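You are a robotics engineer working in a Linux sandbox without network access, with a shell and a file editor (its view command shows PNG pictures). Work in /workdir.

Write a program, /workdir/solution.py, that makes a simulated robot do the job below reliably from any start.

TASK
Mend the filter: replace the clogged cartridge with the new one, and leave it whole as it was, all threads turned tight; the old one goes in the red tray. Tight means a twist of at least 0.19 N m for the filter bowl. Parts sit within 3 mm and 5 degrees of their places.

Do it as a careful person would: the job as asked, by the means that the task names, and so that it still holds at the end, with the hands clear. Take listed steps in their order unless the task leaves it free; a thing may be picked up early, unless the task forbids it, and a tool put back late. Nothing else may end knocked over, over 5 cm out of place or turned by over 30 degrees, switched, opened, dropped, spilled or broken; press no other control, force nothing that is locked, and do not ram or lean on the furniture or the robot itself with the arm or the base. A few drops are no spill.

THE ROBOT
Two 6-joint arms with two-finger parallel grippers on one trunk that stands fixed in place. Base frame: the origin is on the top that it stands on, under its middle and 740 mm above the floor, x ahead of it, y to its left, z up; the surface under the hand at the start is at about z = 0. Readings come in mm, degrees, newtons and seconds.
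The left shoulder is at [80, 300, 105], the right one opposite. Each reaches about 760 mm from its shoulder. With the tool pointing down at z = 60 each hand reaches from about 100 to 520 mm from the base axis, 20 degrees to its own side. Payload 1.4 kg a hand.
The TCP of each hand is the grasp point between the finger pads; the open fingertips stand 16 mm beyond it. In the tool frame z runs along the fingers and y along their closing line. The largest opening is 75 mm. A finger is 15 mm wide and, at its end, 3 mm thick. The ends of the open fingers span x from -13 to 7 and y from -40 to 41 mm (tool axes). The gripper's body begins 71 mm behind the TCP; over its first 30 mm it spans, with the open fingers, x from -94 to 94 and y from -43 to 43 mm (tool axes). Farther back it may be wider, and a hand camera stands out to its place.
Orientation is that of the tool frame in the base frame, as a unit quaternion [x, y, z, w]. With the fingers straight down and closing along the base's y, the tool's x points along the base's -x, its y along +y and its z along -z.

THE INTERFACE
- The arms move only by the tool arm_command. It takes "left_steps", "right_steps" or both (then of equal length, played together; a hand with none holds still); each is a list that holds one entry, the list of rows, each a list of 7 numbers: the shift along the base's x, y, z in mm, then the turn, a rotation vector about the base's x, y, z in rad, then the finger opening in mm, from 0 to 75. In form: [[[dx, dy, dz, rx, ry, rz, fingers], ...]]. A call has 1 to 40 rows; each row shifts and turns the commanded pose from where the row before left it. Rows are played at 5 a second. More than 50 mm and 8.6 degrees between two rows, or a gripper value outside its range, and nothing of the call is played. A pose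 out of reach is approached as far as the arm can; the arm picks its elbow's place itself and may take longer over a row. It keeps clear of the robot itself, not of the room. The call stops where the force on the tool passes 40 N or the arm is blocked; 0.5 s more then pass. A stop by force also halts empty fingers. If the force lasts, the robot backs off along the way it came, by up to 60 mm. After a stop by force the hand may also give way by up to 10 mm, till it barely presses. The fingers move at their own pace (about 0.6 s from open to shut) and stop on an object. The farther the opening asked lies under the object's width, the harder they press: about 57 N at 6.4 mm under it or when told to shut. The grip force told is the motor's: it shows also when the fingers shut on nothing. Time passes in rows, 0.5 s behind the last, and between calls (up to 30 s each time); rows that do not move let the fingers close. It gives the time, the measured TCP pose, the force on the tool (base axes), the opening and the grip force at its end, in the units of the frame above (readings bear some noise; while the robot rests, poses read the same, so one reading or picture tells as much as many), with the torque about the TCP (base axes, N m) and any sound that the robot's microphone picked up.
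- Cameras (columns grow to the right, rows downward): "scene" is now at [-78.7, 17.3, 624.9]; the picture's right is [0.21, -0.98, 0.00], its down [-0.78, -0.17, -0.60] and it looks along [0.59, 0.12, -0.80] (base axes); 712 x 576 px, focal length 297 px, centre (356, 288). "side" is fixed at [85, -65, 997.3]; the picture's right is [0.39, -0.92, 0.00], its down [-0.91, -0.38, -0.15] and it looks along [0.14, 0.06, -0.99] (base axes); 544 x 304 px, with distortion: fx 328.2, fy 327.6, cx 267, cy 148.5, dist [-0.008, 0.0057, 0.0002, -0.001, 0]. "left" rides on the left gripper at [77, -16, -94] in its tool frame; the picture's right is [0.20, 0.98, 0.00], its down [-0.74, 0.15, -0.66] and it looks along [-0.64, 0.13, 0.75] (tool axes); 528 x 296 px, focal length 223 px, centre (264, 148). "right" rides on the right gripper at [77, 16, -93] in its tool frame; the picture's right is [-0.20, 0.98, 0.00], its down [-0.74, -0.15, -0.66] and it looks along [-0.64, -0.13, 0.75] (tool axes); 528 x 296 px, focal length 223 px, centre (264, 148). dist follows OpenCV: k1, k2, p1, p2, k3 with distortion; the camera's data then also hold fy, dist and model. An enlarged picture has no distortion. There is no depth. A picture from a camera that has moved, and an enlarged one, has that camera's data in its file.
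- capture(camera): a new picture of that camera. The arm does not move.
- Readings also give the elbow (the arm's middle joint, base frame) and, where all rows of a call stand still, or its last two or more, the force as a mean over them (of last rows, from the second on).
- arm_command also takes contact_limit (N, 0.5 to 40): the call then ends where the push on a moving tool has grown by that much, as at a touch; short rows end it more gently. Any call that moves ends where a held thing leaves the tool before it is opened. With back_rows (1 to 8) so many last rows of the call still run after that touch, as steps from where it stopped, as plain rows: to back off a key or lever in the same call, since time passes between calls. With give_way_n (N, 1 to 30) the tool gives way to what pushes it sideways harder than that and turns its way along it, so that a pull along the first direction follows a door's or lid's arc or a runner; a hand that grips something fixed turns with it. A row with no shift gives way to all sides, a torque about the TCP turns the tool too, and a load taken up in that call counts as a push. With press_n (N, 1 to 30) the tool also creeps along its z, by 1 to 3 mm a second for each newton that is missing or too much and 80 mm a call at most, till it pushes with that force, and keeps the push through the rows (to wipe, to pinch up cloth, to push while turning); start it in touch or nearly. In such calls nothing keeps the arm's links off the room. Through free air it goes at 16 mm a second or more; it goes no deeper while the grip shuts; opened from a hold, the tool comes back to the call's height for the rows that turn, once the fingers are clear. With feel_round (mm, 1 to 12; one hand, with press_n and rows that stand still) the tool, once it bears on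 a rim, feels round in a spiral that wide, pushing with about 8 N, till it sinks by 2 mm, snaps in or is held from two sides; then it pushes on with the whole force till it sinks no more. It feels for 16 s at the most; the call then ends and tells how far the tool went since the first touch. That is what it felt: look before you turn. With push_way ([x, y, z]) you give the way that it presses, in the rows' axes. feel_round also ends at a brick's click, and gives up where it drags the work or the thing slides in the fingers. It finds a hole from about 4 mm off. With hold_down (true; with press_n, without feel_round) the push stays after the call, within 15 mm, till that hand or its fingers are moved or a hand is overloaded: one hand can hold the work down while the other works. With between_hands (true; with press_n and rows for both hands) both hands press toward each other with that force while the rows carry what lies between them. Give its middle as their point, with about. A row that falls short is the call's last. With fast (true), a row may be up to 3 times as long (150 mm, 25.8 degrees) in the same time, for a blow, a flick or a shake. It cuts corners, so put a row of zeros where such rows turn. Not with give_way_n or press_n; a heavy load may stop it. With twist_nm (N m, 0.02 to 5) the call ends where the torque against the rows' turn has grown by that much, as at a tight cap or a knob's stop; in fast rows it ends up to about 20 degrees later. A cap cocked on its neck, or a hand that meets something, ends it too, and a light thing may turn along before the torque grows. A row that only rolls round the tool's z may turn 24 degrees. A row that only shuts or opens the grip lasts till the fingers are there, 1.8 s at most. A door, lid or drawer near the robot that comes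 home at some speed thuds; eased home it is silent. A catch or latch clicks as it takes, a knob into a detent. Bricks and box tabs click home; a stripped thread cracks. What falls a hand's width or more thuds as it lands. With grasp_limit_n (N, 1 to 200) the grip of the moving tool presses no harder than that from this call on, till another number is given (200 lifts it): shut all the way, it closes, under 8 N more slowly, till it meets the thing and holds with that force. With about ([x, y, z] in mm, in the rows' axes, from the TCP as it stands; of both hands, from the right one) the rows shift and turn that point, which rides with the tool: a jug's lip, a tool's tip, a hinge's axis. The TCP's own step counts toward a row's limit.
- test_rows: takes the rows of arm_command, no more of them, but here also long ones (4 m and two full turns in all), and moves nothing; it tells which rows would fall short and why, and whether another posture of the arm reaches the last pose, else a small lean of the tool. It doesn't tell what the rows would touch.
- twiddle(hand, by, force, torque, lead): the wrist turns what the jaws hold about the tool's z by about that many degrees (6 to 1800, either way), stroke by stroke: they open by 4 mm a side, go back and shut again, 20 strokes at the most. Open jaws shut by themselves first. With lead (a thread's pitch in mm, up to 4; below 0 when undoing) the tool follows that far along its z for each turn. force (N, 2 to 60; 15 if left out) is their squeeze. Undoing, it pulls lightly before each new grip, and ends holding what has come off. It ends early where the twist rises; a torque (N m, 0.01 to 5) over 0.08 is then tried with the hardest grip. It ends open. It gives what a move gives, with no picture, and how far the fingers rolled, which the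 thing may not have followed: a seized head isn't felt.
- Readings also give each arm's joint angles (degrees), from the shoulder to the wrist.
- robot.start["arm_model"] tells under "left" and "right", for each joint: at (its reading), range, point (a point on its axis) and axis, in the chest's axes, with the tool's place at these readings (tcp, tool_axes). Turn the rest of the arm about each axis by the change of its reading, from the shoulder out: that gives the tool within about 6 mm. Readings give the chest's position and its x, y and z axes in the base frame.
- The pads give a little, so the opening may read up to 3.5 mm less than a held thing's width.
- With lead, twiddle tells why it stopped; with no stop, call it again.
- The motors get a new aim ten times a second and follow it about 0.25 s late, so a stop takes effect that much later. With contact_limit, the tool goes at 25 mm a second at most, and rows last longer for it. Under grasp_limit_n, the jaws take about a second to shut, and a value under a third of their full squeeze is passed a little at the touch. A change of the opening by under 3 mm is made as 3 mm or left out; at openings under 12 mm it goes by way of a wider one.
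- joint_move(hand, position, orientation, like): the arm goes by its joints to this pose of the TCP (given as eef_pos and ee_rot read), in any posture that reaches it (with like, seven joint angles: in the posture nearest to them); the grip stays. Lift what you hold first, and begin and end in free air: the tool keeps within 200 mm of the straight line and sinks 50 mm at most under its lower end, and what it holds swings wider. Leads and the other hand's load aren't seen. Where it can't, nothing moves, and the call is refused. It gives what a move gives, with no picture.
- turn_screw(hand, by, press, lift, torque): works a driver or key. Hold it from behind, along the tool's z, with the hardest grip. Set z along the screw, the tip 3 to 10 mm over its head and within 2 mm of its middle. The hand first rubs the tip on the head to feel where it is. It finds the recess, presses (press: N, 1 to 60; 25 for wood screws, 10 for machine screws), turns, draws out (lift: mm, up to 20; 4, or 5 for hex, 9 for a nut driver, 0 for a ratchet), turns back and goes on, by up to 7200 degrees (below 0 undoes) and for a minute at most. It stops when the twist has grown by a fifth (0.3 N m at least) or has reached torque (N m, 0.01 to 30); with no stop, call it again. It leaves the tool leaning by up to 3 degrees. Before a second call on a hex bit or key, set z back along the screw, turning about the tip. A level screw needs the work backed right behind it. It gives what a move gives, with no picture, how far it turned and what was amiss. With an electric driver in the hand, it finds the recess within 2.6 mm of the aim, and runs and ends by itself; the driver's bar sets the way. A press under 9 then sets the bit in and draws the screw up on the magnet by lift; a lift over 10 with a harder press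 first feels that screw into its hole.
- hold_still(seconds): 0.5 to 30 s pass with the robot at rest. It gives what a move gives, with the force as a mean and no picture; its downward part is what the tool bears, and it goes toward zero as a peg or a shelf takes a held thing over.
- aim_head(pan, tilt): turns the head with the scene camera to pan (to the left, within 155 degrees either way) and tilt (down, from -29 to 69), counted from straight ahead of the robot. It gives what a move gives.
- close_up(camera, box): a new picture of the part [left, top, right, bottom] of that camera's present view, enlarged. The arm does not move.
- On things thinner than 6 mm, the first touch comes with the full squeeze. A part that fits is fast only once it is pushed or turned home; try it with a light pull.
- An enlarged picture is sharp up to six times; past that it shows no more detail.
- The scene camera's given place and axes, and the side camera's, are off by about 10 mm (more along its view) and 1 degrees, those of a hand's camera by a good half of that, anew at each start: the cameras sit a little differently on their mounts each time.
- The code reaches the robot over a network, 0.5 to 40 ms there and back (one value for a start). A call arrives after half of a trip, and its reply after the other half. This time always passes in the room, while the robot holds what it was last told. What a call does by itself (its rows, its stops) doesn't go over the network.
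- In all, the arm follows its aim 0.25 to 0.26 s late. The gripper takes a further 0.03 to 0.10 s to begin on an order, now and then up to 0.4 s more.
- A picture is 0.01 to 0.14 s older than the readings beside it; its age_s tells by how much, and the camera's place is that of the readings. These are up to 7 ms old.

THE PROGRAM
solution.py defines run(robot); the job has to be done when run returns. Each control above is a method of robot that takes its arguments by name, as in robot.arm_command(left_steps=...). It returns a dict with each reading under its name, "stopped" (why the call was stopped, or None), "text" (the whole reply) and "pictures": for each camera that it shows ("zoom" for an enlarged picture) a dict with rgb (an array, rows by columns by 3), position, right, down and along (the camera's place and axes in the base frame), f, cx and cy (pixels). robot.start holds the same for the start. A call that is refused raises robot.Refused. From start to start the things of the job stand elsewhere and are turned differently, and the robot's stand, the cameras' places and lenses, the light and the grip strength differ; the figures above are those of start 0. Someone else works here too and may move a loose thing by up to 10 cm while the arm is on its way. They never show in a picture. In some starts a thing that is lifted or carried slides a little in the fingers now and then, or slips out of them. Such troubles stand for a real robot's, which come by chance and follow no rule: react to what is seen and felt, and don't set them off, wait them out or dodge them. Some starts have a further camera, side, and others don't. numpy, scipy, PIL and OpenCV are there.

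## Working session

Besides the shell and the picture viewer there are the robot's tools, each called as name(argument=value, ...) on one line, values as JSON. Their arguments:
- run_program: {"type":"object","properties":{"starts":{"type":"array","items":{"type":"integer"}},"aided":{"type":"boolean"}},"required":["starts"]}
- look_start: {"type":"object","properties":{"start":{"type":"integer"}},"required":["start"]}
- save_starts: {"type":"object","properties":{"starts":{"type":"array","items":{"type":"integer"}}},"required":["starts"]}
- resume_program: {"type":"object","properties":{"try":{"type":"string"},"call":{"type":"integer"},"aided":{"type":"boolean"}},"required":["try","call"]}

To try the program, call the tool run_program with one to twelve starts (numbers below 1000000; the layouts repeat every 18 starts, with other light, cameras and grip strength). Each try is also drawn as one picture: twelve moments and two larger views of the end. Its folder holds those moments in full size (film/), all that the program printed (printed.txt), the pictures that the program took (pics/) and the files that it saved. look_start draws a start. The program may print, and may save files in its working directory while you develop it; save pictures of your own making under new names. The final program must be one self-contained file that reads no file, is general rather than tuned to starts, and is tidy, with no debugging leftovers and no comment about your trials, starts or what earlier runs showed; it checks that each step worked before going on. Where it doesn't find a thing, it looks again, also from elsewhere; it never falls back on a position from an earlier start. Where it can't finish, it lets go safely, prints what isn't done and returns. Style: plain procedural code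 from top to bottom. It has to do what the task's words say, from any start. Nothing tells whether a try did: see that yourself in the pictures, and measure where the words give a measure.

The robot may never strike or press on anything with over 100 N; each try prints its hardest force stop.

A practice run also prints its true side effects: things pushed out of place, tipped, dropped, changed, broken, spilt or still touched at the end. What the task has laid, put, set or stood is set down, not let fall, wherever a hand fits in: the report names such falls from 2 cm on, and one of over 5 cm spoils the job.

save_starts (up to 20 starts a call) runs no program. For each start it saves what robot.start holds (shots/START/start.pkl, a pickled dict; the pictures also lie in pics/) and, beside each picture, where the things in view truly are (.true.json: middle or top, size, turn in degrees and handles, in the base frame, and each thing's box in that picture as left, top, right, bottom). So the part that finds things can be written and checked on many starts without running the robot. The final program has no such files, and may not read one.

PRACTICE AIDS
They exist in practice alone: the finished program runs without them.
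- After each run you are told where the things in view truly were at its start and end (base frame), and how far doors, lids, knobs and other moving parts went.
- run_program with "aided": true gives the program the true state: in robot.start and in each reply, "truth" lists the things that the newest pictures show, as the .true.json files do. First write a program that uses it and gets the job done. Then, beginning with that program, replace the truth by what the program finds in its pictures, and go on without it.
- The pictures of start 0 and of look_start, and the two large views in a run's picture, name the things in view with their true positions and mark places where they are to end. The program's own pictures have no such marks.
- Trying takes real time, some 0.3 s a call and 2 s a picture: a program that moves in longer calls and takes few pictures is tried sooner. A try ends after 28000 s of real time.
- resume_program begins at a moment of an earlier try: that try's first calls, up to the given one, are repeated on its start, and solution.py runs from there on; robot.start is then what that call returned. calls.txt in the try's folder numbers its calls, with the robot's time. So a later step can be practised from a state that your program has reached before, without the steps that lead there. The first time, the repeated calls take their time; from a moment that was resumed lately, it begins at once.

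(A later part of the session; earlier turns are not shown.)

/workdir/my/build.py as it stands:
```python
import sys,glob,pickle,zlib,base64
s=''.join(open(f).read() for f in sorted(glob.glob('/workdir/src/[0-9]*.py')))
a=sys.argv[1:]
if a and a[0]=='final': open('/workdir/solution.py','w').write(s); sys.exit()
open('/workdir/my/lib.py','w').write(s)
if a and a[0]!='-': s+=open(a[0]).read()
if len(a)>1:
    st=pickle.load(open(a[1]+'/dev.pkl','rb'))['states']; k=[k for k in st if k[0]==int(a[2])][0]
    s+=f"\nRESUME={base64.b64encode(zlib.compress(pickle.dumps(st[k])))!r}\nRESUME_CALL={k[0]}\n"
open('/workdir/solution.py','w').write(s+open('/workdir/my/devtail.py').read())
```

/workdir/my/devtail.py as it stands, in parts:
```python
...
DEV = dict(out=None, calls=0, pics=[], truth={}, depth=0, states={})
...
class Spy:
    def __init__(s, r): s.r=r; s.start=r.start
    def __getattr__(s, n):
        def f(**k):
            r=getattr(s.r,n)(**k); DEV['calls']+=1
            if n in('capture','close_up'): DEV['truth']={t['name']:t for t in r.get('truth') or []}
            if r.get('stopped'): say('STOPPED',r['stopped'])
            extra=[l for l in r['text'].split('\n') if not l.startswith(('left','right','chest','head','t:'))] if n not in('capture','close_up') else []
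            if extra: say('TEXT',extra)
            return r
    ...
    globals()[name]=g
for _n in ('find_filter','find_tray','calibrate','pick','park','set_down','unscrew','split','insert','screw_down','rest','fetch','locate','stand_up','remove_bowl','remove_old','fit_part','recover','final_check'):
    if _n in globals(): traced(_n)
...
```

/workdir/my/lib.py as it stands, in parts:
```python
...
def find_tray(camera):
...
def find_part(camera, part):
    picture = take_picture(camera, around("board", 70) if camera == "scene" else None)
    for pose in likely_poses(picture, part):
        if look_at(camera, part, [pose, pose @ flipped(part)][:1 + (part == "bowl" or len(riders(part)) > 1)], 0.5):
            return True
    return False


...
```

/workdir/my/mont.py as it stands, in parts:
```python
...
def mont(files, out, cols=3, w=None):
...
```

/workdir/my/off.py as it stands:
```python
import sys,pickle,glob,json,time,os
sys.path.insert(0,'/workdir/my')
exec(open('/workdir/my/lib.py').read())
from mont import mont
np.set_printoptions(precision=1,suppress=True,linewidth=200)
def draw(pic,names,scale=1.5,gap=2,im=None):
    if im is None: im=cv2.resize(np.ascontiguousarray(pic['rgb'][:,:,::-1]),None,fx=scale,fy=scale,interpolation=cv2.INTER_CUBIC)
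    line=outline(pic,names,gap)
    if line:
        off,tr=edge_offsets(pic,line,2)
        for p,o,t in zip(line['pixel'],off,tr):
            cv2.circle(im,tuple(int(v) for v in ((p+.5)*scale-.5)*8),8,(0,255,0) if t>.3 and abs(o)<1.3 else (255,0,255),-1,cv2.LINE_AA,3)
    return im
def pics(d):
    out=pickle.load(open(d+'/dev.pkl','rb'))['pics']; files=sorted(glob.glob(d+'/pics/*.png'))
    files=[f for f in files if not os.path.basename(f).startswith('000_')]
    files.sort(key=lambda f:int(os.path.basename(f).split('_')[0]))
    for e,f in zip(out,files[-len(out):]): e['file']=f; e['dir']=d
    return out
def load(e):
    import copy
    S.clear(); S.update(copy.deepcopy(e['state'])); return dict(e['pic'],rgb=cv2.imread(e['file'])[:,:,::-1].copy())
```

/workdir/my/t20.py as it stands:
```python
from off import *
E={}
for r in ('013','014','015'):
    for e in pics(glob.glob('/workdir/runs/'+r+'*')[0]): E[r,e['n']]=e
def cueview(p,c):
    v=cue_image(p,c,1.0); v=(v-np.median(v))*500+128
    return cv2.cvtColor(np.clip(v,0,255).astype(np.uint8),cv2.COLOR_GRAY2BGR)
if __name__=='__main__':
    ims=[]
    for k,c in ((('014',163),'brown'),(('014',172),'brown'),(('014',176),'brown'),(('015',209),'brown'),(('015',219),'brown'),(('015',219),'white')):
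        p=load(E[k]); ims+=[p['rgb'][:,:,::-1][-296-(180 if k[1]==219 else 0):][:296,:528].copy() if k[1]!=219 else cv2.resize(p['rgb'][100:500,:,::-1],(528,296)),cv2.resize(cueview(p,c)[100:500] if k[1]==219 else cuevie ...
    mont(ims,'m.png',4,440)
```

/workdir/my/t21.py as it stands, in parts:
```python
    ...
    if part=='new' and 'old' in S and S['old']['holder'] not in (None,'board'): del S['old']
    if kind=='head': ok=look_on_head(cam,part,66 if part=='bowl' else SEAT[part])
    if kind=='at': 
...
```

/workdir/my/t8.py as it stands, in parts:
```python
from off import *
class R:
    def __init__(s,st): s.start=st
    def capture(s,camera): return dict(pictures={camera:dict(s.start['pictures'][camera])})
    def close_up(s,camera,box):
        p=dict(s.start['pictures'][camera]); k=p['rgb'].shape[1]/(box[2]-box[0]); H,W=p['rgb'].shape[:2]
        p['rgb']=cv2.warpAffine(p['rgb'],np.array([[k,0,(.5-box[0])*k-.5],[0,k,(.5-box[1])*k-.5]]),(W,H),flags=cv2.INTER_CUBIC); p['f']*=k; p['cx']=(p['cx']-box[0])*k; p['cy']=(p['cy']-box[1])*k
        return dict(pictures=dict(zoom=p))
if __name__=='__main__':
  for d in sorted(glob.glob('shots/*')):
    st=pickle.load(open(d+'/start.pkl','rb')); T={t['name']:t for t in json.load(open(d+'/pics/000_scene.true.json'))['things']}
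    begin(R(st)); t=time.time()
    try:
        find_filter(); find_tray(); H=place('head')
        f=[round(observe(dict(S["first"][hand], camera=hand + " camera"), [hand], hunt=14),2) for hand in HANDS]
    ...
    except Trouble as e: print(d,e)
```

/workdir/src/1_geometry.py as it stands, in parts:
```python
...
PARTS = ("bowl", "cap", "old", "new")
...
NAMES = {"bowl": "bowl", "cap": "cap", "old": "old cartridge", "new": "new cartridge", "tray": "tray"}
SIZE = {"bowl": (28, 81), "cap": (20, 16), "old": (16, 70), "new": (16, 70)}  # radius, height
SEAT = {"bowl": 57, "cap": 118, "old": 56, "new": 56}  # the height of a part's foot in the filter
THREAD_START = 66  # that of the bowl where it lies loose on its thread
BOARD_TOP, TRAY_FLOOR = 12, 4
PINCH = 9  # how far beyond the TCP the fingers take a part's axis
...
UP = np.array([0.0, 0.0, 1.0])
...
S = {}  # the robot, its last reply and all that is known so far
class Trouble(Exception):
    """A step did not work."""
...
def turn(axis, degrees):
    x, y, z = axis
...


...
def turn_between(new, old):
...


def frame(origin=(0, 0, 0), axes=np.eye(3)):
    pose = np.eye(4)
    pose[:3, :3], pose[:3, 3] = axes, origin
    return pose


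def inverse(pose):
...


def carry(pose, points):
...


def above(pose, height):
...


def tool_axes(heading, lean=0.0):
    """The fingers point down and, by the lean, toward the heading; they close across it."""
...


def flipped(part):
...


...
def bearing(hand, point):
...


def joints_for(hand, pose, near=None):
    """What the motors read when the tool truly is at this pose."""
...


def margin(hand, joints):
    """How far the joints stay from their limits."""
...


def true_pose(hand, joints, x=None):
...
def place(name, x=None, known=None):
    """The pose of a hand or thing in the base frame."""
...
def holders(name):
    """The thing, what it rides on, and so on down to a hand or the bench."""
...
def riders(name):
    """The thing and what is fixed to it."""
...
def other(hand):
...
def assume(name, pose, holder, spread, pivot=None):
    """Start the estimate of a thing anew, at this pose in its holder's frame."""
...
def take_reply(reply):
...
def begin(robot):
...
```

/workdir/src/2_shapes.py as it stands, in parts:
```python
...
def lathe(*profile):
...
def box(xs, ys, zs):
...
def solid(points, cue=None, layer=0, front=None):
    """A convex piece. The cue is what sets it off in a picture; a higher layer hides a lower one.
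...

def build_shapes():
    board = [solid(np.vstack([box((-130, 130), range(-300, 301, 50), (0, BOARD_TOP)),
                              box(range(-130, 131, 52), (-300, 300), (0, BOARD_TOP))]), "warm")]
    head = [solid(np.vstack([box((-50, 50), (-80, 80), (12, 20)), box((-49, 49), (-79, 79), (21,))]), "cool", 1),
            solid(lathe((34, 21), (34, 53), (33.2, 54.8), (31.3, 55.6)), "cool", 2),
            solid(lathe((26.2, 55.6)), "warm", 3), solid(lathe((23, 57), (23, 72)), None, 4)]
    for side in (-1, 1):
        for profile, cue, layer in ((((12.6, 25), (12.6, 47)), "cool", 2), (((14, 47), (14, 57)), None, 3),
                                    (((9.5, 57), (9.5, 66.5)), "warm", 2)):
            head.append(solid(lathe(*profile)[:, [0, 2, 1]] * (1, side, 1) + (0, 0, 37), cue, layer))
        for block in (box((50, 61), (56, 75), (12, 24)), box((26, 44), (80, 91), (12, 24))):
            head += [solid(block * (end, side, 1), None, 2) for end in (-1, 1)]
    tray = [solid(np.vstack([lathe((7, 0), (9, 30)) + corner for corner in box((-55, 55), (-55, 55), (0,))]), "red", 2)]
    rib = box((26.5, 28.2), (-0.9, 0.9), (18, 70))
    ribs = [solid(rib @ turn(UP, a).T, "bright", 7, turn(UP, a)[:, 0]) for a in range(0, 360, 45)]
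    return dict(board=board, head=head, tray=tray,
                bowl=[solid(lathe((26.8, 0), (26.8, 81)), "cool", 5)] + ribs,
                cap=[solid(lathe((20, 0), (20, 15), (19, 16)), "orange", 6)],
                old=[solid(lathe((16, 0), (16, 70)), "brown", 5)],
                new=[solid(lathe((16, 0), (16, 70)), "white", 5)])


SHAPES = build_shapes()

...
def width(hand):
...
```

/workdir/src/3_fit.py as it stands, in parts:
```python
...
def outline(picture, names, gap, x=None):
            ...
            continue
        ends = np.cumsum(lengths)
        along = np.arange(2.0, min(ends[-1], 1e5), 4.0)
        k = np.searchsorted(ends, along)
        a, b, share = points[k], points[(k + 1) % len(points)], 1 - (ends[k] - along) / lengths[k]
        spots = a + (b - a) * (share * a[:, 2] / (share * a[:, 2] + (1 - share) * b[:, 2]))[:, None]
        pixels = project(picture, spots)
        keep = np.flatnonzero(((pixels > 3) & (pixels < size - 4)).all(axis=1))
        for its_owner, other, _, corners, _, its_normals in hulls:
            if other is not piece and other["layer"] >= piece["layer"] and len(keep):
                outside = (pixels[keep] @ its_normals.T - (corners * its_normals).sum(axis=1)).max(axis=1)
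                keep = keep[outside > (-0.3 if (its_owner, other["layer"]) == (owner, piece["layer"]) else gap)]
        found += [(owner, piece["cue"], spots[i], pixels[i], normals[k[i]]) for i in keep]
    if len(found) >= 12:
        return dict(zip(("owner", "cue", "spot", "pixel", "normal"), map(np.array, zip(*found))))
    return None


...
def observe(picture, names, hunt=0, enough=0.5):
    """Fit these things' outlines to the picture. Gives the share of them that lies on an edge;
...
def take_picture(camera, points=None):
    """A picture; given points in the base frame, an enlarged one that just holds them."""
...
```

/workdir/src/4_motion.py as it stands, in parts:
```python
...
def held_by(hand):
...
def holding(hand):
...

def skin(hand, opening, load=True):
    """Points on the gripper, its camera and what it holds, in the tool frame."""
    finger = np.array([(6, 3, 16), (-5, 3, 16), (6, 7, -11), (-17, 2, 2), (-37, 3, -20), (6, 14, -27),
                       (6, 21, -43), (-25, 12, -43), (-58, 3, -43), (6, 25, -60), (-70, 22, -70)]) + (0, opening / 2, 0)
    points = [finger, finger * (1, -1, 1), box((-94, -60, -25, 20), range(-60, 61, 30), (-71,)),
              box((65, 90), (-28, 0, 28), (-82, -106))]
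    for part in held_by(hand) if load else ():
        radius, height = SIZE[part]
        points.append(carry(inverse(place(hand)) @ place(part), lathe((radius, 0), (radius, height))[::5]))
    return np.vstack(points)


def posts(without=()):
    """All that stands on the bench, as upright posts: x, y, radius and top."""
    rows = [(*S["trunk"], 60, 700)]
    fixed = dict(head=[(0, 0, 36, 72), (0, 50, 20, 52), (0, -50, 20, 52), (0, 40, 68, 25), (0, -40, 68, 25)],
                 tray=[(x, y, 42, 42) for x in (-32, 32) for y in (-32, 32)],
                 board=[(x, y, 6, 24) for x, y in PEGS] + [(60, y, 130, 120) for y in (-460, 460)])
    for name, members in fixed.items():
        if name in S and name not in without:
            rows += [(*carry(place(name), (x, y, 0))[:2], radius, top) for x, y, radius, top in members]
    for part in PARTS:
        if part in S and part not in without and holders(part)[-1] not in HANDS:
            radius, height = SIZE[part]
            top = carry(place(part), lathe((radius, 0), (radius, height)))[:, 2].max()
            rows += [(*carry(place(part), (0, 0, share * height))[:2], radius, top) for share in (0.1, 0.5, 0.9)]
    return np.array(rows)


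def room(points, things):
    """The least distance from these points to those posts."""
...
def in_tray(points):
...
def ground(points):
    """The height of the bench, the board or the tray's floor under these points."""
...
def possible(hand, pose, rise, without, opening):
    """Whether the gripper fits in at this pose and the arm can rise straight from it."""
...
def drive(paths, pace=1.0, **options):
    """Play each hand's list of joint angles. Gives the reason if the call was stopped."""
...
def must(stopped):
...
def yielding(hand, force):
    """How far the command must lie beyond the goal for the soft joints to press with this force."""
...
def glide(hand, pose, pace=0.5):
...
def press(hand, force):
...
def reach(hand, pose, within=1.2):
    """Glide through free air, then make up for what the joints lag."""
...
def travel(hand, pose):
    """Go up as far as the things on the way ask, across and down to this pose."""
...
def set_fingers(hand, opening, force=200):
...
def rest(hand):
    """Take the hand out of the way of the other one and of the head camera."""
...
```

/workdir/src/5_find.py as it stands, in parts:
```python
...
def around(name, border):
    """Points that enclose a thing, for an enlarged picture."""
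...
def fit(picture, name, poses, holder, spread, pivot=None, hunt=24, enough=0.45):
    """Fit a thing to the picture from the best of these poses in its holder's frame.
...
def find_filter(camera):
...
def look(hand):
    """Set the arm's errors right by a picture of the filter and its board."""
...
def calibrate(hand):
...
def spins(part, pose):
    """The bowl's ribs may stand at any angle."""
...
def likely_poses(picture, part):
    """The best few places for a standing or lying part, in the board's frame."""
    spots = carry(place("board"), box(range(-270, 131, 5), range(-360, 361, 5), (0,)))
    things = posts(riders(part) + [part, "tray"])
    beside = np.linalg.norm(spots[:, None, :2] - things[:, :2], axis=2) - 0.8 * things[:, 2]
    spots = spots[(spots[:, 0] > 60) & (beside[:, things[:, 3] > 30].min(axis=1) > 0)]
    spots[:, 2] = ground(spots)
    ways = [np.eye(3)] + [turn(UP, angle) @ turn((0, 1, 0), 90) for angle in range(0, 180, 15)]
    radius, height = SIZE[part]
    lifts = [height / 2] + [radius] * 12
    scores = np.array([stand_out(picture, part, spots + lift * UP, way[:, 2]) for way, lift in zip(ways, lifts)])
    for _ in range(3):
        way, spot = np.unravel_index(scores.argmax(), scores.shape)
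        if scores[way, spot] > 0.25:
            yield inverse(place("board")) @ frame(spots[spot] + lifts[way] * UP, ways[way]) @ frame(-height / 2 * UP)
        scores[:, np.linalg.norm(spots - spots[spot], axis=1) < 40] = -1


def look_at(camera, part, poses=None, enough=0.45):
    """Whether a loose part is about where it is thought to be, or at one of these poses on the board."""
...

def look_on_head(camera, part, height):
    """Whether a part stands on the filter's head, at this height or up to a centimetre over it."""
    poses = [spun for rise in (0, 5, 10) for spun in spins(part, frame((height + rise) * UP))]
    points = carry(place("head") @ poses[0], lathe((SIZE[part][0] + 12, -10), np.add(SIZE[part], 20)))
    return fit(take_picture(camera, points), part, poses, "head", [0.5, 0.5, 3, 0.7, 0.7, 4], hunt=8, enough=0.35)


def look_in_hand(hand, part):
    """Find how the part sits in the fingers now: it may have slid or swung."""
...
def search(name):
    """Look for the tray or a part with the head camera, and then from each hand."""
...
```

View /workdir/my/m.png

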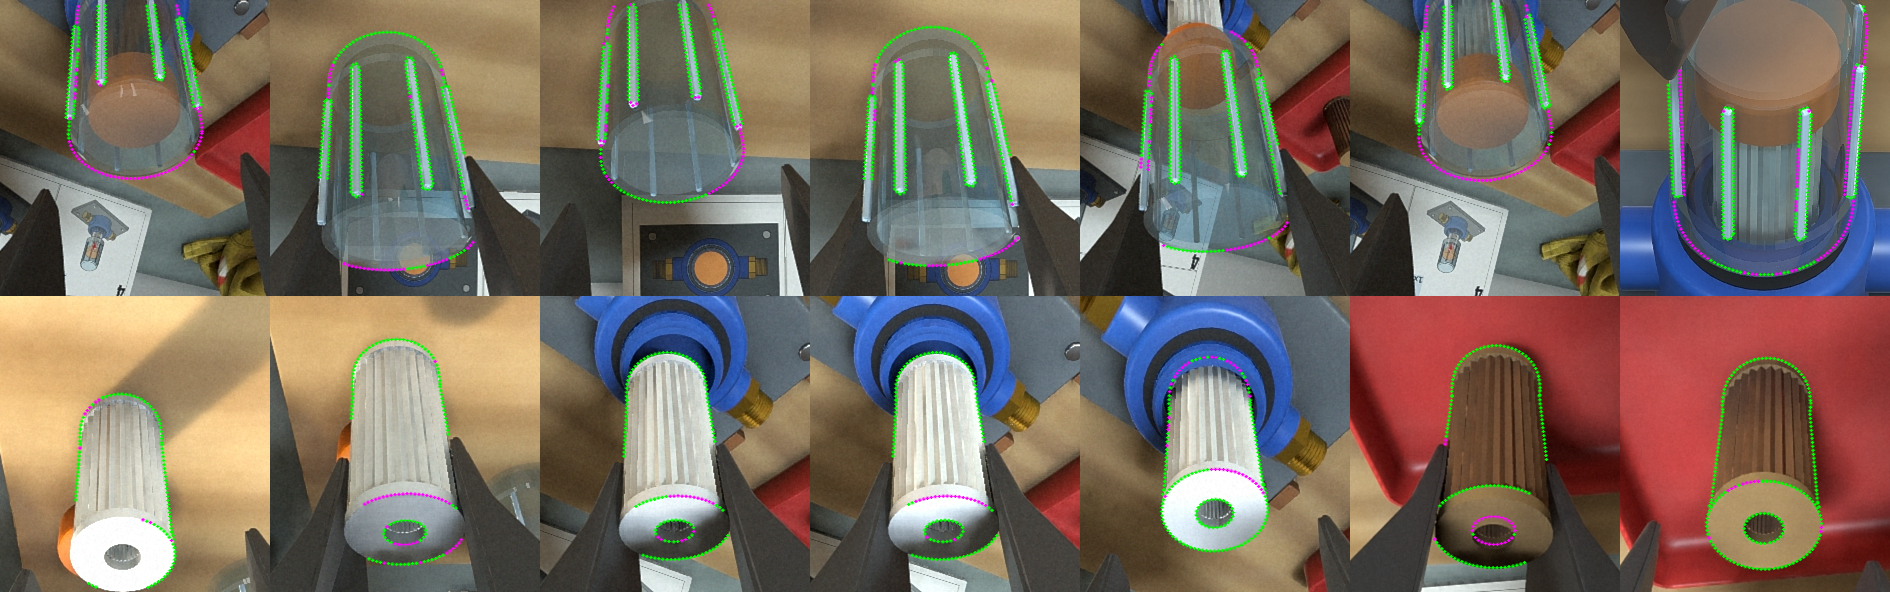

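```bash
cd /workdir && python3 - <<'EOF'
p='src/2_shapes.py'; s=open(p).read()
a=s.index('    rib = box('); b=s.index('SHAPES = build_shapes()')
s=s[:a]+'''    rib = box((25.5, 28), (-1.05, 1.05), (17.7, 75.2))
    bowl = [solid(lathe((26.6, 0), (26.6, 81)), "cool", 5)]
    bowl += [solid(rib @ turn(UP, a).T, "bright", 7, turn(UP, a)[:, 0]) for a in range(0, 360, 45)]
    cap = [solid(lathe((20, 0), (20, 15), (19, 16)), "orange", 6)]
    return dict(board=board, head=head, tray=tray, bowl=bowl, cap=cap, old=cartridge("brown"), new=cartridge("white"))


'''+s[b:]
s=s.replace('''def build_shapes():''','''def cartridge(cue):
    pieces = [solid(lathe((15.6, 4), (15.6, 66)), cue, 5)]
    for end, way in ((0, -1), (70, 1)):
        pieces += [solid(lathe((16, end), (16, end - 4 * way)), cue, 5),
                   solid(lathe((16, end)), "any", 5.2, way * UP), solid(lathe((5.6, end)), "any", 5.4, way * UP)]
    return pieces


def build_shapes():''')
open(p,'w').write(s)
p='src/3_fit.py'; s=open(p).read()
s=s.replace('''        for its_owner, other, _, corners, _, its_normals in hulls:
            if other is not piece and other["layer"] >= piece["layer"] and len(keep):
                outside = (pixels[keep] @ its_normals.T - (corners * its_normals).sum(axis=1)).max(axis=1)
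                keep = keep[outside > (-0.3 if (its_owner, other["layer"]) == (owner, piece["layer"]) else gap)]
''','''        for its_owner, cover, its_points, corners, _, its_normals in hulls:
            if cover is not piece and cover["layer"] >= piece["layer"] and len(keep):
                outside = (pixels[keep] @ its_normals.T - (corners * its_normals).sum(axis=1)).max(axis=1)
                behind = its_owner != owner and spots[keep, 2] < its_points[:, 2].min() - 8
                keep = keep[behind | (outside > (-0.3 if (its_owner, cover["layer"]) == (owner, piece["layer"]) else gap))]
''')
open(p,'w').write(s)
EOF
cat > src/6_job.py <<'EOF'


# ---------------------------------------------------------------- picking up and setting down

DEPTH = {"bowl": 21, "cap": 5, "old": 19, "new": 19}  # how far from its end a part is gripped
SQUEEZE = {"bowl": 30, "cap": 50, "old": 30, "new": 25}
SWINGS = (0, 20, -20, 40, -40, 60, -60, 80, -80)


def span(part):
    return min(75, 2 * SIZE[part][0] + 26)


def base_of(part):
    """The cap and the old cartridge move as one until they are pulled apart."""
    return S[part]["holder"] if S[part]["holder"] in PARTS else part


def upright(part):
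    return place(part)[2, 2] > 0.7


def pinch_pose(point, heading, lean):
    axes = tool_axes(heading, lean)
    return frame(point - PINCH * axes[:, 2], axes)


def grip_pose(part, heading, lean):
    """A standing part is taken by its upper end, a lying one by its foot with the camera over its top."""
    pose = place(part)
    if abs(pose[2, 2]) < 0.7:
        heading = np.degrees(np.arctan2(-pose[1, 2], -pose[0, 2]))
    return pinch_pose(carry(pose, UP * (SIZE[part][1] - DEPTH[part] if upright(part) else DEPTH[part])), heading, lean)


def hover_height(part):
    return DEPTH[part] + 24


def plan_grip(part, rise, hands, goal=None):
    """The hand, heading and least lean at which a part can be taken and then held at the goal's pose."""
    without = PARTS if "head" in holders(part) else riders(base_of(part))
    for lean in range(10 if abs(place(part)[2, 2]) > 0.7 else 1, 38, 3):
        for hand in hands:
            for swing in SWINGS:
                heading = bearing(hand, place(part)[:3, 3]) + swing
                pose = grip_pose(part, heading, lean)
                if possible(hand, pose, max(rise, hover_height(part)), without, span(part)):
                    if goal is None or plan_release(hand, part, inverse(pose) @ place(part), *goal) is not None:
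                        return hand, heading, lean
    raise Trouble("the %s is out of reach" % NAMES[part])


def pick(part, rise, hands, goal=None):
    base = base_of(part)
    hand, heading, lean = plan_grip(part, rise, hands, goal)
    rest(other(hand))
    set_fingers(hand, span(part))
    travel(hand, above(grip_pose(part, heading, lean), hover_height(part)))
    look(hand)
    if not (look_on_head(hand, base) if S[base]["holder"] == "head" else look_at(hand, base)):
        raise Trouble("the %s is not where it was" % NAMES[base])
    pose = grip_pose(part, heading, lean)
    reach(hand, above(pose, hover_height(part) - 8), 3)
    reach(hand, above(pose, 4), 2)
    reach(hand, pose)
    set_fingers(hand, 0, SQUEEZE[part])
    if abs(width(hand) - 2 * SIZE[part][0] + 1) > 4:
        raise Trouble("the fingers missed the %s" % NAMES[part])
    take_in_hand(hand, base)
    glide(hand, above(pose, rise))
    return hand


def take_in_hand(hand, part):
    """The closing fingers have centred the part between them."""
    grip = inverse(place(hand)) @ place(part)
    grip[1, 3] = 0
    assume(part, frame(axes=aligning(grip[:3, 2], grip[:3, 2] * (1, 0, 1))) @ grip, hand, [2, 1, 2, 1.5, 2, 1.5])


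def resting(part, axes, spot):
    """The pose, standing or lying, nearest to these axes at which a part rests on this spot."""
    axis = axes[:, 2]
    axes = aligning(axis, axis * ((0, 0, 1) if abs(axis[2]) > 0.7 else (1, 1, 0))) @ axes
    low = (carry(inverse(place(part)), rims(riders(part))) @ axes[2]).min()
    return frame(spot - (*axes[:2, 2] * SIZE[part][1] / 2, low), axes)


def release_pose(part, grip, spot, heading):
    return resting(part, tool_axes(heading) @ grip[:3, :3], spot) @ inverse(grip)


def plan_release(hand, part, grip, spot, rise):
    """A heading at which the hand can set the part down on this spot, or None."""
    without = PARTS if spot[2] > 50 else riders(part)
    for swing in SWINGS:
        heading = bearing(hand, spot) + swing
        if possible(hand, release_pose(part, grip, spot, heading), rise, without, span(part)):
            return heading
    return None


def grip_of(part):
    return inverse(place(S[part]["holder"])) @ place(part)


def hover_over(part, spot, rise):
    hand = S[part]["holder"]
    heading = plan_release(hand, part, grip_of(part), spot, max(rise, hover_height(part)))
    if heading is None:
        raise Trouble("the place for the %s is out of reach" % NAMES[part])
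    rest(other(hand))
    travel(hand, above(release_pose(part, grip_of(part), spot, heading), rise))
    return heading


def let_go(part, holder, pose):
    hand = S[part]["holder"]
    set_fingers(hand, max(map(span, riders(part))))
    assume(part, inverse(place(holder)) @ pose, holder, [1.5, 1.5, 0.5, 0.5, 0.5, 2])
    glide(hand, above(true_pose(hand, S[hand]["goal"]), hover_height(part)))
    look(hand)


def set_down(part, holder, spot):
    """Set a held part down on a spot of the board or the tray."""
    hand = S[part]["holder"]
    heading = hover_over(part, carry(place(holder), spot), 30)
    look(hand)
    if holder == "tray":
        if not fit(take_picture(hand), "tray", [grip_of("tray")], "board", [6, 6, 0.01, 0.05, 0.05, 4], enough=0.3):
            raise Trouble("the tray is not where it was")
    look_in_hand(hand, part)
    pose = release_pose(part, grip_of(part), carry(place(holder), spot), heading)
    reach(hand, above(pose, 9), 3)
    reach(hand, above(pose, 1), 2)
    press(hand, -3 * UP)
    press(hand, -1 * UP)
    middle = carry(place(part), SIZE[part][1] / 2 * UP)
    let_go(part, "board", resting(part, place(part)[:3, :3], np.r_[middle[:2], ground(middle)]))
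    if not look_at(hand, part):
        raise Trouble("the %s did not stay where it was set" % NAMES[part])


def park(part):
    """Set a held part down on a free spot of the board, not hidden behind another."""
    hand, things = S[part]["holder"], posts()
    local = box(range(-100, 91, 15), range(-270, 271, 15), (BOARD_TOP,))
    spots = carry(place("board"), local)
    free = np.array([room(spot[None], things) for spot in spots]) - SIZE[part][0]
    away = np.abs(np.linalg.norm(spots[:, :2] - S[hand]["points"][0, :2], axis=1) - 280)
    for index in np.argsort(0.05 * away - np.minimum(free, 45))[:60]:
        if free[index] > 8 and plan_release(hand, part, grip_of(part), spots[index], 50) is not None:
            return set_down(part, "board", local[index])
    raise Trouble("there is no free spot for the %s" % NAMES[part])


# ---------------------------------------------------------------- both hands on one part

def plan_meeting(hand, end):
    """Poses at which the hand holds a free end level and the other hand takes it, fingers crosswise."""
    side, helper, plans = np.sign(S[hand]["points"][0, 1]), other(hand), []
    mine = inverse(end) @ place(hand)
    across = np.degrees(np.arctan2(mine[1, 1], mine[0, 1]))
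    for ahead, spin, half in itertools.product((230, 260, 290), range(0, 360, 20), (0, 180)):
        level = frame((ahead, -45 * side, 215), turn((1, 0, 0), 90 * side) @ turn(UP, spin))
        its = pinch_pose(np.zeros(3), across + half, 10)
        merits = []
        for who, pose in ((hand, level @ mine), (helper, level @ its)):
            joints = np.array([joints_for(who, pose @ frame(-back * UP)) for back in (0, 70)])
            merits.append(min(margin(who, joints), 25) - 0.05 * np.nan_to_num(abs(joints[0, 5])))
        plans.append((min(merits), level @ mine, its))
    return max(plans, key=lambda plan: plan[0])[1:]


def meet(hand, part):
    """Hold out the part's far end and let the other hand grip it."""
    base, helper = base_of(part), other(hand)
    look_in_hand(hand, base)
    top_free = part == "cap" and base == "old" or (inverse(place(part)) @ place(hand))[2, 3] < SIZE[part][1] / 2
    end = (np.eye(4) if top_free else flipped(part)) @ frame((SIZE[part][1] - DEPTH[part]) * UP)
    mine, its = plan_meeting(hand, place(part) @ end)
    rest(helper)
    travel(hand, mine)
    reach(hand, mine, 2)
    look_in_hand(hand, base)
    set_fingers(helper, 75)
    travel(helper, place(part) @ end @ frame(75 * UP) @ its)
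    seen = 0
    for back, hunt in ((75, 40), (38, 16)):
        reach(helper, place(part) @ end @ frame(back * UP) @ its, 2.5)
        seen += observe(take_picture(helper, around(base, hunt)), riders(base), hunt, 0.4) >= 0.4
    if not seen:
        raise Trouble("the other hand does not see the %s" % NAMES[part])
    reach(helper, place(part) @ end @ frame(6 * UP) @ its, 2)
    reach(helper, place(part) @ end @ its)
    set_fingers(helper, 0, 50)
    if abs(width(helper) - 2 * SIZE[part][0] + 1) > 4:
        raise Trouble("the other hand missed the %s" % NAMES[part])


def back_off(hand, distance):
    glide(hand, true_pose(hand, S[hand]["goal"]) @ frame(-distance * UP))


def pull_apart(hand, part):
    """The hand holds the cap or the old cartridge; the other hand takes this part off it."""
    helper, kept = other(hand), "cap" if part == "old" else "old"
    meet(hand, part)
    set_fingers(hand, 0, 50)
    axis = place("old")[:3, 2] * (1 if part == "cap" else -1)
    poses = {name: inverse(place(who)) @ place(name) for name, who in ((kept, hand), (part, helper))}
    gap = (place(helper) - place(hand))[:3, 3] @ axis
    for force in range(4, 35, 3):
        must(drive({who: [S[who]["goal"] + S[who]["lead"] + yielding(who, way * force * axis)]
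                    for who, way in ((helper, 1), (hand, -1))}, 0.2))
        if (place(helper) - place(hand))[:3, 3] @ axis > gap + 16:
            break
    else:
        raise Trouble("the cap does not come off")
    for name, who, way in ((kept, hand, -1), (part, helper, 1)):
        assume(name, poses[name], who, [2, 1, 2, 2, 2, 2])
        glide(who, frame(45 * way * axis) @ true_pose(who, S[who]["goal"]))


def stand_up(part):
    """Pass a lying or overturned part to the other hand, which stands it on the board."""
    if part in ("old", "new") and place(part)[:2, 2] @ place(part)[:2, 3] > 0:
        assume(part, grip_of(part) @ flipped(part), S[part]["holder"], [3, 3, 1, 2, 2, 4])
    hand = pick(part, 50, HANDS)
    meet(hand, part)
    set_fingers(hand, 75)
    take_in_hand(other(hand), part)
    back_off(hand, 55)
    park(part)


# ---------------------------------------------------------------- the bowl's thread

STROKE = 70  # the hand turns from this far on one side to as far on the other
SINK = 1.2  # how far the bowl goes along its thread in a stroke
TIGHT = 0.4  # N m as read at the wrist, friction included


def turning_pose(hand, height, swing):
    centre = place("head")[:3, 3]
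    return frame(centre + height * UP, tool_axes(bearing(hand, centre) + swing))


def swing_to(hand, height, swing, pace, **options):
    """Turn the upright hand about the filter's axis."""
    now = true_pose(hand, S[hand]["goal"])
    start = np.array([now[2, 3], turn_between(now, turning_pose(hand, height, 0))[2]])
    path = [S[hand]["goal"]]
    for between in np.linspace(start, (height, swing), int(abs(swing - start[1]) / 10) + 2)[1:]:
        path.append(joints_for(hand, turning_pose(hand, *between), path[-1]))
    S[hand]["goal"] = path[-1]
    return drive({hand: np.array(path[1:]) + S[hand]["lead"]}, pace, **options)


def over_bowl(hand, height):
    """The most upright pose that the hand can take at this height over the filter."""
    centre = place("head")[:3, 3]
    poses = [pinch_pose(centre + height * UP, bearing(hand, centre), lean) for lean in range(45)]
    return next((pose for pose in poses if margin(hand, joints_for(hand, pose)) > 2), poses[-1])


def straddle():
    """Bring the better placed hand's open fingers down round the bowl. Gives the hand and its height."""
    _, hand, height = max((min(6, *(margin(hand, joints_for(hand, turning_pose(hand, height + 10, swing)))
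                                    for swing in (-STROKE, 0, STROKE))) + 0.1 * height, hand, height)
                          for hand in HANDS for height in (84, 90, 96))
    rest(other(hand))
    set_fingers(hand, 75)
    travel(hand, over_bowl(hand, 175))
    if not (look(hand) and look_on_head(hand, "bowl")):
        raise Trouble("the bowl was not seen on the filter")
    reach(hand, over_bowl(hand, 158), 2)
    reach(hand, over_bowl(hand, 125), 2)
    reach(hand, turning_pose(hand, height + 5, 0), 2)
    look(hand)
    return hand, height


def grip_bowl(hand, height, swing):
    must(swing_to(hand, height, swing, 1.25))
    reach(hand, turning_pose(hand, height, swing), 1.8)
    set_fingers(hand, 0, 35)
    if abs(width(hand) - 55) > 4:
        raise Trouble("the fingers missed the bowl")


def leave_bowl(hand, height):
    set_fingers(hand, 75)
    must(swing_to(hand, height + 5, 0, 1.25))
    glide(hand, over_bowl(hand, 125))
    glide(hand, over_bowl(hand, 175))
    look(hand)


def unscrew():
    hand, height = straddle()
    for stroke in range(16):
        grip_bowl(hand, height, -STROKE)
        must(swing_to(hand, height + SINK, STROKE, 1.0 if stroke else 0.5))
        if stroke >= 8 or S["bowl"]["pose"][2, 3] > THREAD_START - 2:
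            low, pose = place(hand)[2, 3], true_pose(hand, S[hand]["goal"])
            glide(hand, above(pose, 8))
            free = place(hand)[2, 3] > low + 5
            glide(hand, pose)
            if free:
                assume("bowl", frame(THREAD_START * UP), "head", [0.5, 0.5, 1, 0.5, 0.5, 2])
                return leave_bowl(hand, height)
        set_fingers(hand, 75)
    raise Trouble("the bowl does not come loose")


def twist(hand):
    return S["reply"][hand + "_wrist_torque"][2]


def tighten_on(hand, height):
    """Finish a stroke in small steps. Gives whether the bowl became tight."""
    swing = turn_between(place(hand), turning_pose(hand, height, 0))[2]
    while swing > -STROKE - 2:
        swing -= 3 if twist(hand) > 0.15 else 8
        must(swing_to(hand, height, swing, 0.5))
        if twist(hand) > TIGHT:
            take_reply(S["robot"].hold_still(seconds=0.5))
            if twist(hand) > TIGHT - 0.05:
                return True
    return False


def screw_down():
    hand, height = straddle()
    for stroke in range(16):
        level = height + max(SINK, 5 - SINK * stroke)
        grip_bowl(hand, level, STROKE)
        if swing_to(hand, level - SINK, -STROKE, 0.8, twist_nm=0.17) and tighten_on(hand, level - SINK):
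            leave_bowl(hand, height)
            if not (look_on_head(hand, "bowl") and seated("bowl")):
                raise Trouble("the bowl is tight but not down")
            return
        set_fingers(hand, 75)
    raise Trouble("the bowl does not get tight")


# ---------------------------------------------------------------- fitting the parts

CLEAR = {"new": 20, "cap": 11, "bowl": 72}  # how far over its place a part is still free
PUSHES = {"new": (3, 7, 12), "cap": (3, 7, 12, 17, 22, 27), "bowl": (3, 5)}


def seated(part, height=None):
    if S[part]["holder"] != "head":
        return False
    return np.linalg.norm(grip_of(part)[:3, 3] - (height or SEAT[part]) * UP) < 2.5 and grip_of(part)[2, 2] > 0.997


def lower_in(hand, part, pose):
    """Lower a held part to its place and press it home. Gives whether it got there."""
    for height in np.arange(CLEAR[part], 0, -16)[1:]:
        glide(hand, above(pose, height), 0.3)
        if place(hand)[2, 3] > pose[2, 3] + height + 6:
            return False
    glide(hand, pose, 0.2)
    for force in PUSHES[part]:
        press(hand, -force * UP)
    press(hand, -2 * UP)
    return place(hand)[2, 3] < pose[2, 3] + 4


def fit_part(part, height):
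    if seated(part, height):
        return
    if not upright(part):
        stand_up(part)
    rise = CLEAR[part] + 8
    hand = pick(part, rise if S[part]["holder"] == "head" else 30, by_distance("tray")[::-1], (carry(place("head"), height * UP), rise))
    look_in_hand(hand, part)
    heading = hover_over(part, carry(place("head"), height * UP), rise)
    for miss in ((0, 0), (0, 0), (2, 0), (-2, 0), (0, 2), (0, -2)):
        look(hand)
        look_in_hand(hand, part)
        pose = release_pose(part, grip_of(part), carry(place("head"), (*miss, height)), heading)
        reach(hand, above(pose, CLEAR[part]), 1)
        if lower_in(hand, part, pose):
            let_go(part, "head", frame(carry(place("head"), height * UP), aligning(place(part)[:3, 2], UP) @ place(part)[:3, :3]))
            if look_on_head(hand, part) and seated(part, height):
                return
            raise Trouble("the %s does not sit in its place" % NAMES[part])
        glide(hand, above(pose, rise))
    raise Trouble("the %s does not go in" % NAMES[part])


def by_distance(name):
    return sorted(HANDS, key=lambda hand: np.linalg.norm(S[hand]["points"][0] - place(name)[:3, 3]))


# ---------------------------------------------------------------- the job

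def survey():
    if "tray" not in S and not find_filter("scene"):
        raise Trouble("the filter was not found")
    for part in ("bowl", "old"):
        assume(part, frame(SEAT[part] * UP), "head", [0.3, 0.3, 0.3, 0.3, 0.3, 2])
    assume("cap", frame((SEAT["cap"] - SEAT["old"]) * UP), "old", [0.2, 0.2, 0.2, 0.3, 0.3, 0.01])
    for hand in HANDS:
        rest(hand)
    for hand in HANDS:
        calibrate(hand)
    search("tray")
    search("new")


def remove_bowl():
    if S["bowl"]["holder"] == "head":
        unscrew()
        hand = pick("bowl", CLEAR["bowl"] + 8, by_distance("tray")[::-1])
        look_in_hand(hand, "bowl")
        park("bowl")


def remove_cap():
    if S["cap"]["holder"] != "old":
        return
    first, second = ("cap", "old") if upright("old") else ("old", "cap")
    hand = pick(first, 45, by_distance("tray")[::-1 if first == "cap" else 1])
    pull_apart(hand, second)
    park("cap")


def discard_old():
    if S["old"]["holder"] not in HANDS and not in_tray(carry(place("old"), 35 * UP)):
        pick("old", 45, by_distance("tray"), (carry(place("tray"), TRAY_FLOOR * UP), 45))
    if S["old"]["holder"] in HANDS:
        set_down("old", "tray", TRAY_FLOOR * UP)


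def recover():
    """Put down what is held, get out of the way and find out where everything is."""
    for hand in HANDS:
        if not (held_by(hand) and holding(hand)):
            for part in held_by(hand):
                if S[part]["holder"] == hand:
                    lose(part)
            set_fingers(hand, 75)
        withdraw(hand)
    for part in PARTS:
        if part in S and S[part]["holder"] in HANDS:
            park(part)
    search("tray")
    for part in PARTS:
        if part in S and S[part]["holder"] not in PARTS:
            if not (look_on_head("scene", part) if S[part]["holder"] == "head" else look_at("scene", part)):
                lose(part)
                search(part)


def lose(part):
    assume(part, frame((-900, 0, 0)), "board", np.ones(6))


def withdraw(hand):
    S[hand].update(goal=S[hand]["joints"], lead=np.zeros(6))
    if place(hand)[2, 3] < 200:
        pose = above(place(hand), 45)
        S[hand]["goal"] = joints_for(hand, pose, S[hand]["joints"])
        drive({hand: [S[hand]["goal"]]}, 0.5)
    else:
        back_off(hand, 40)


def run(robot):
    begin(robot)
    steps = [("finding the filter and its parts", survey),
             ("taking the bowl off", remove_bowl),
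             ("taking the cap off", remove_cap),
             ("putting the old cartridge in the tray", discard_old),
             ("fitting the new cartridge", lambda: fit_part("new", SEAT["new"])),
             ("fitting the cap", lambda: fit_part("cap", SEAT["cap"])),
             ("setting the bowl on", lambda: fit_part("bowl", THREAD_START)),
             ("screwing the bowl tight", screw_down)]
    for number, (_, step) in enumerate(steps):
        for attempt in range(3):
            try:
                if attempt:
                    recover()
                step()
                break
            except (Trouble, robot.Refused) as trouble:
                print(trouble)
        else:
            print("Not done: " + ", ".join(words for words, _ in steps[number:]))
            return
    for hand in HANDS:
        rest(hand)
    print("The filter is mended.")
EOF
python3 - <<'EOF'
p='/workdir/src/1_geometry.py'; s=open(p).read()
s=s.replace('''def frame(origin''','''def aligning(way, goal):
    """The least turn that takes one direction to another."""
    axis = np.cross(way, goal)
    return turn(axis + 1e-12, np.degrees(np.arctan2(np.linalg.norm(axis), way @ goal)))


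def frame(origin''',1)
open(p,'w').write(s)
p='/workdir/src/4_motion.py'; s=open(p).read()
s=s.replace('''def skin(hand,''','''def rims(parts):
    """Points round the ends of these parts."""
    return np.vstack([carry(place(part), lathe((SIZE[part][0], 0), SIZE[part])[::2]) for part in parts])


def skin(hand,''')
s=s.replace('''    for part in held_by(hand) if load else ():
        radius, height = SIZE[part]
        points.append(carry(inverse(place(hand)) @ place(part), lathe((radius, 0), (radius, height))[::5]))
''','''    if load and held_by(hand):
        points.append(carry(inverse(place(hand)), rims(held_by(hand))))
''')
s=s.replace('''            top = carry(place(part), lathe((radius, 0), (radius, height)))[:, 2].max()
''','''            top = rims([part])[:, 2].max()
''')
open(p,'w').write(s)
p='/workdir/src/5_find.py'; s=open(p).read()
s=s.replace('''def look_on_head(camera, part, height):
    """Whether a part stands on the filter's head, at this height or up to a centimetre over it."""
    poses = [spun for rise in (0, 5, 10) for spun in spins(part, frame((height + rise) * UP))]''','''def look_on_head(camera, part):
    """Whether a part stands on the filter's head, in its place or up to a centimetre over it."""
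    poses = [spun for rise in (0, 4.5, 9) for spun in spins(part, frame((SEAT[part] + rise) * UP))]''')
s=s.replace('''    things = posts(riders(part) + [part, "tray"])''','''    things = posts(riders(part) + ["tray"])''')
open(p,'w').write(s)
p='/workdir/my/devtail.py'; s=open(p).read()
s=s.replace("'remove_bowl','remove_old','fit_part','recover','final_check')","'remove_bowl','remove_cap','discard_old','fit_part','recover','final_check','search','meet','pull_apart','survey')")
s=s.replace("def __init__(s, r): s.r=r; s.start=r.start","def __init__(s, r): s.r=r; s.start=r.start; s.Refused=r.Refused")
s=s.replace("if n in('capture','close_up'): DEV['truth']={t['name']:t for t in r.get('truth') or []}","if n in('capture','close_up'): DEV['truth']={t['name']:t for t in r.get('truth') or []}")
open(p,'w').write(s)
EOF
python3 my/build.py - && cd my && sed -i "s/ok=look_on_head(cam,part,66 if part=='bowl' else SEAT\[part\])/ok=look_on_head(cam,part)/" t21.py && python3 t21.py
```

```text
013 120 bowl head True 0.86 [-0.2 -0.4 -2.6] 0.3 0 0.3
013 135 bowl hand True 0.87 [-2.1  0.5 -0.9] 1.1 2 0.5
013 151 bowl at True 0.78 [-2.6  0.7 -0.7] 0.1 0 0.2
015 298 bowl at True 0.76 [-2.4  0.  -0.3] 0.1 0 0.3
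015 305 bowl hand True 0.9 [-2.7  0.9 -0.2] 1.5 1 0.5
015 308 bowl hand True 0.85 [-0.9 -1.  -1.3] 0.9 1 0.6
015 313 bowl hand True 0.81 [-0.6 -1.8 -0.4] 0.6 0 0.6
015 324 bowl head True 0.83 [-1.4 -0.2 -3. ] 0.3 0 0.5
015 325 bowl head True 0.6 [-1.1 -0.1 -1.2] 0.1 0 0.3
015 223 new at True 0.91 [-0.9  0.3 -0.1] 0.4 0 0.1
015 231 new hand True 0.73 [-0.6 -0.9 -1.3] 0.3 0 0.3
015 234 new hand True 0.86 [-1.4 -1.2  0.8] 0.9 1 0.3
015 241 new hand True 0.82 [-0.  -1.3  0.4] 0.2 0 0.3
015 252 new head True 0.73 [-0.6 -0.6  0.5] 0.7 0 0.1
015 257 cap at True 0.99 [-0.7 -0.2 -0.2] 0.1 0 0.1
015 268 cap hand True 0.96 [-1.7  1.9 -0.2] 1.0 0 0.2
015 278 cap hand True 0.92 [-0.3 -1.3 -0. ] 0.7 0 0.2
015 293 cap head True 0.87 [-0.6 -0.8 -0.2] 0.2 0 0.1
015 209 old hand True 0.81 [-2.2  0.6  1.6] 4.5 179 0.3
015 217 old at True 0.94 [-0.   1.7  0.2] 0.1 180 0.1
```

```bash
cd /workdir/my && cat > t23.py <<'EOF'
from t20 import *
ims=[]
for r,n in (('015',324),('015',325)):
    e=E[r,n]; p=load(e)
    fit(p,'bowl',spins('bowl',frame((0,0,66))),'head',[.01,.01,.01,.01,.01,2],hunt=6,enough=.01)
    im=draw(p,['bowl'],3); ims.append(im[:700,480:1150] if n==324 else cv2.resize(im[:1150,600:1600],(670,700)))
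mont(ims,'m.png',2)
EOF
python3 t23.py
```

```text
(no output)
```

View /workdir/my/m.png

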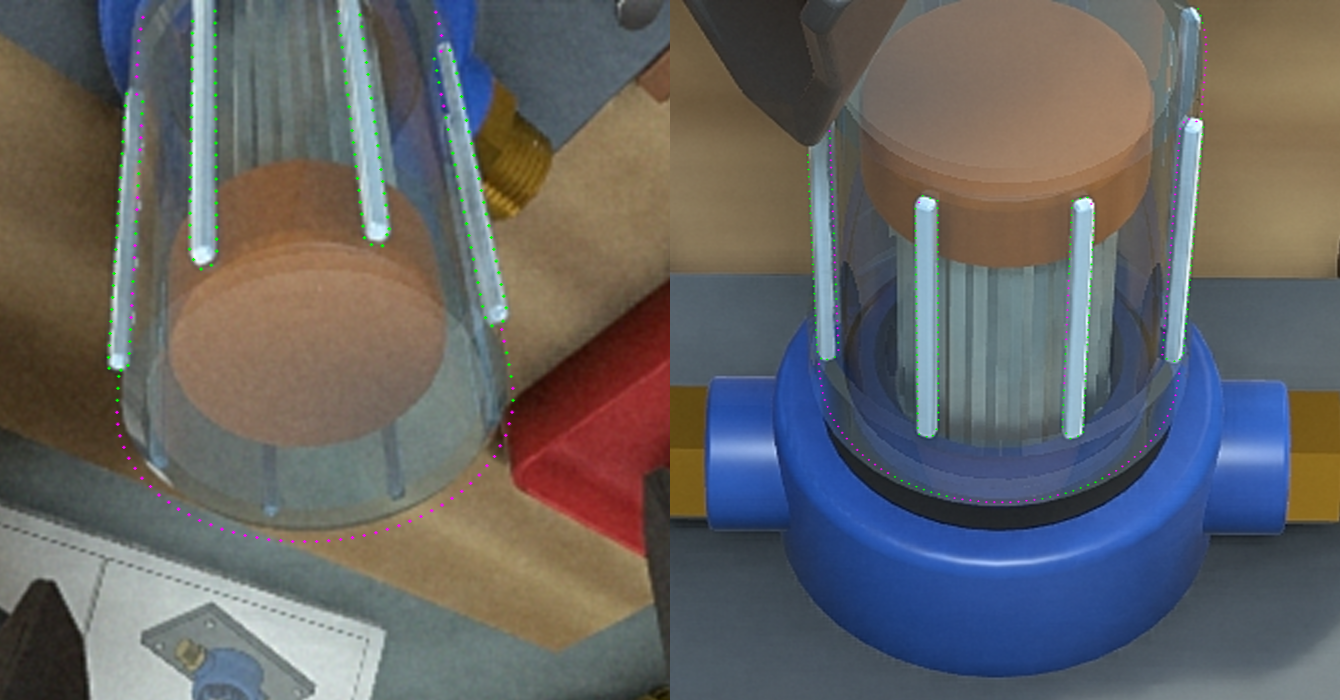

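```bash
cd /workdir && sed -i 's/lathe((26.6, 0), (26.6, 81))/lathe((26.6, 0), (26.6, 78), (23.6, 81))/; s/(17.7, 75.2))/(17.7, 74.9))/' src/2_shapes.py && python3 my/build.py - && cd my && python3 t21.py | head -9; cd ..; cat > my/t24.py <<'EOF'
from t8 import *
import sys
g=fit.__globals__
ims=[]
for d in sorted(glob.glob('shots/*'),key=lambda s:int(s.split('/')[1])):
    st=pickle.load(open(d+'/start.pkl','rb')); T={t['name']:t for t in json.load(open(d+'/pics/000_scene.true.json'))['things']}
    begin(R(st)); t=time.time(); n=int(d.split('/')[1])
    a=find_filter('scene'); b=find_tray('scene'); t1=time.time()-t
    for part in ('bowl','old'): assume(part,frame(SEAT[part]*UP),'head',[.3]*6)
    assume('cap',frame(62*UP),'old',[.3]*6)
    lose('new'); c=find_part('scene','new'); H=place('head')
    tn=T.get('new cartridge'); e=carry(place('new'),35*UP)-H[:3,3]-(np.array(tn['centre'])-np.array(T['filter head']['centre'])*(1,1,0)) if tn and c else None
    print(n,n%18,a,b,c,e,place('new')[:3,2].round(1),round(t1,1),round(time.time()-t-t1,1))
EOF
python3 my/t24.py
```

```text
013 120 bowl head True 0.9 [-0.2 -0.4 -0.1] 0.1 0 0.5
013 135 bowl hand True 0.83 [-2.2  0.5 -0.7] 1.0 2 0.5
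013 151 bowl at True 0.84 [-1.9 -0.  -0.2] 0.1 0 0.3
015 298 bowl at True 0.85 [-1.8 -0.4 -0.1] 0.1 0 0.3
015 305 bowl hand True 0.85 [-2.9  0.8  0.2] 1.6 1 0.5
015 308 bowl hand True 0.82 [-1.2 -1.3  0. ] 1.6 1 0.5
015 313 bowl hand True 0.8 [-0.8 -2.   0.7] 1.2 0 0.5
015 324 bowl head True 0.87 [-1.4 -0.2 -0.4] 0.2 0 0.3
015 325 bowl head True 0.61 [-1.1 -0.1 -1.2] 0.2 0 0.4
0 0 True True False None [ 0. -0.  1.] 0.7 0.6
1 1 True True False None [0. 0. 1.] 0.7 0.6
2 2 True True True [-6.3 -1.3  0. ] [-0. -0.  1.] 0.7 0.5
3 3 True True False None [ 0. -0.  1.] 0.8 0.6
4 4 True True False None [0. 0. 1.] 0.7 0.6
5 5 True True False None [0. 0. 1.] 0.7 0.6
6 6 True True False None [ 0. -0.  1.] 0.8 0.7
7 7 True True False None [ 0. -0.  1.] 0.6 0.5
8 8 True True False None [ 0. -0.  1.] 1.0 0.6
9 9 True True False None [ 0. -0.  1.] 0.7 0.8
10 10 True True False None [0. 0. 1.] 0.9 0.6
11 11 True True False None [ 0. -0.  1.] 0.9 0.6
12 12 True True True [-5.6  0.6  0. ] [ 0. -0.  1.] 0.7 0.6
13 13 True True False None [0. 0. 1.] 0.8 0.7
14 14 True True False None [ 0. -0.  1.] 0.8 0.6
15 15 True True False None [0. 0. 1.] 0.7 0.6
16 16 True True False None [0. 0. 1.] 0.6 0.5
17 17 True True False None [0. 0. 1.] 0.7 0.6
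18 0 True True False None [0. 0. 1.] 0.7 0.7
19 1 True True False None [ 0. -0.  1.] 1.0 0.9
20 2 True True False None [0. 0. 1.] 0.7 0.7
21 3 True True False None [0. 0. 1.] 0.7 0.9
31 13 True True False None [0. 0. 1.] 0.7 0.8
39 3 True True False None [0. 0. 1.] 0.7 0.6
49 13 True True False None [0. 0. 1.] 0.9 0.6
57 3 True True False None [0. 0. 1.] 0.7 0.7
67 13 True True True [170.8 135.8  11.8] [ 0.  1. -0.] 0.7 0.6
1001 11 True True False None [0. 0. 1.] 0.8 0.8
2002 4 True True False None [0. 0. 1.] 0.7 0.6
3003 15 True True False None [0. 0. 1.] 0.7 0.6
4004 8 True True False None [ 0. -0.  1.] 0.6 0.5
5005 1 True True True [-5.2  0.2  0. ] [ 0. -0.  1.] 0.7 0.4
60006 12 True True False None [0. 0. 1.] 1.0 0.9
70007 5 True True False None [0. 0. 1.] 0.7 0.6
80008 16 True True True [-2.5 -1.1 -0. ] [-0.  0.  1.] 0.9 0.4
123456 12 True True True [-7.2  2.2  0. ] [ 0. -0.  1.] 1.1 0.4
654321 3 True True False None [0. 0. 1.] 0.7 0.7
900009 9 True True False None [ 0. -0.  1.] 0.7 0.6
```

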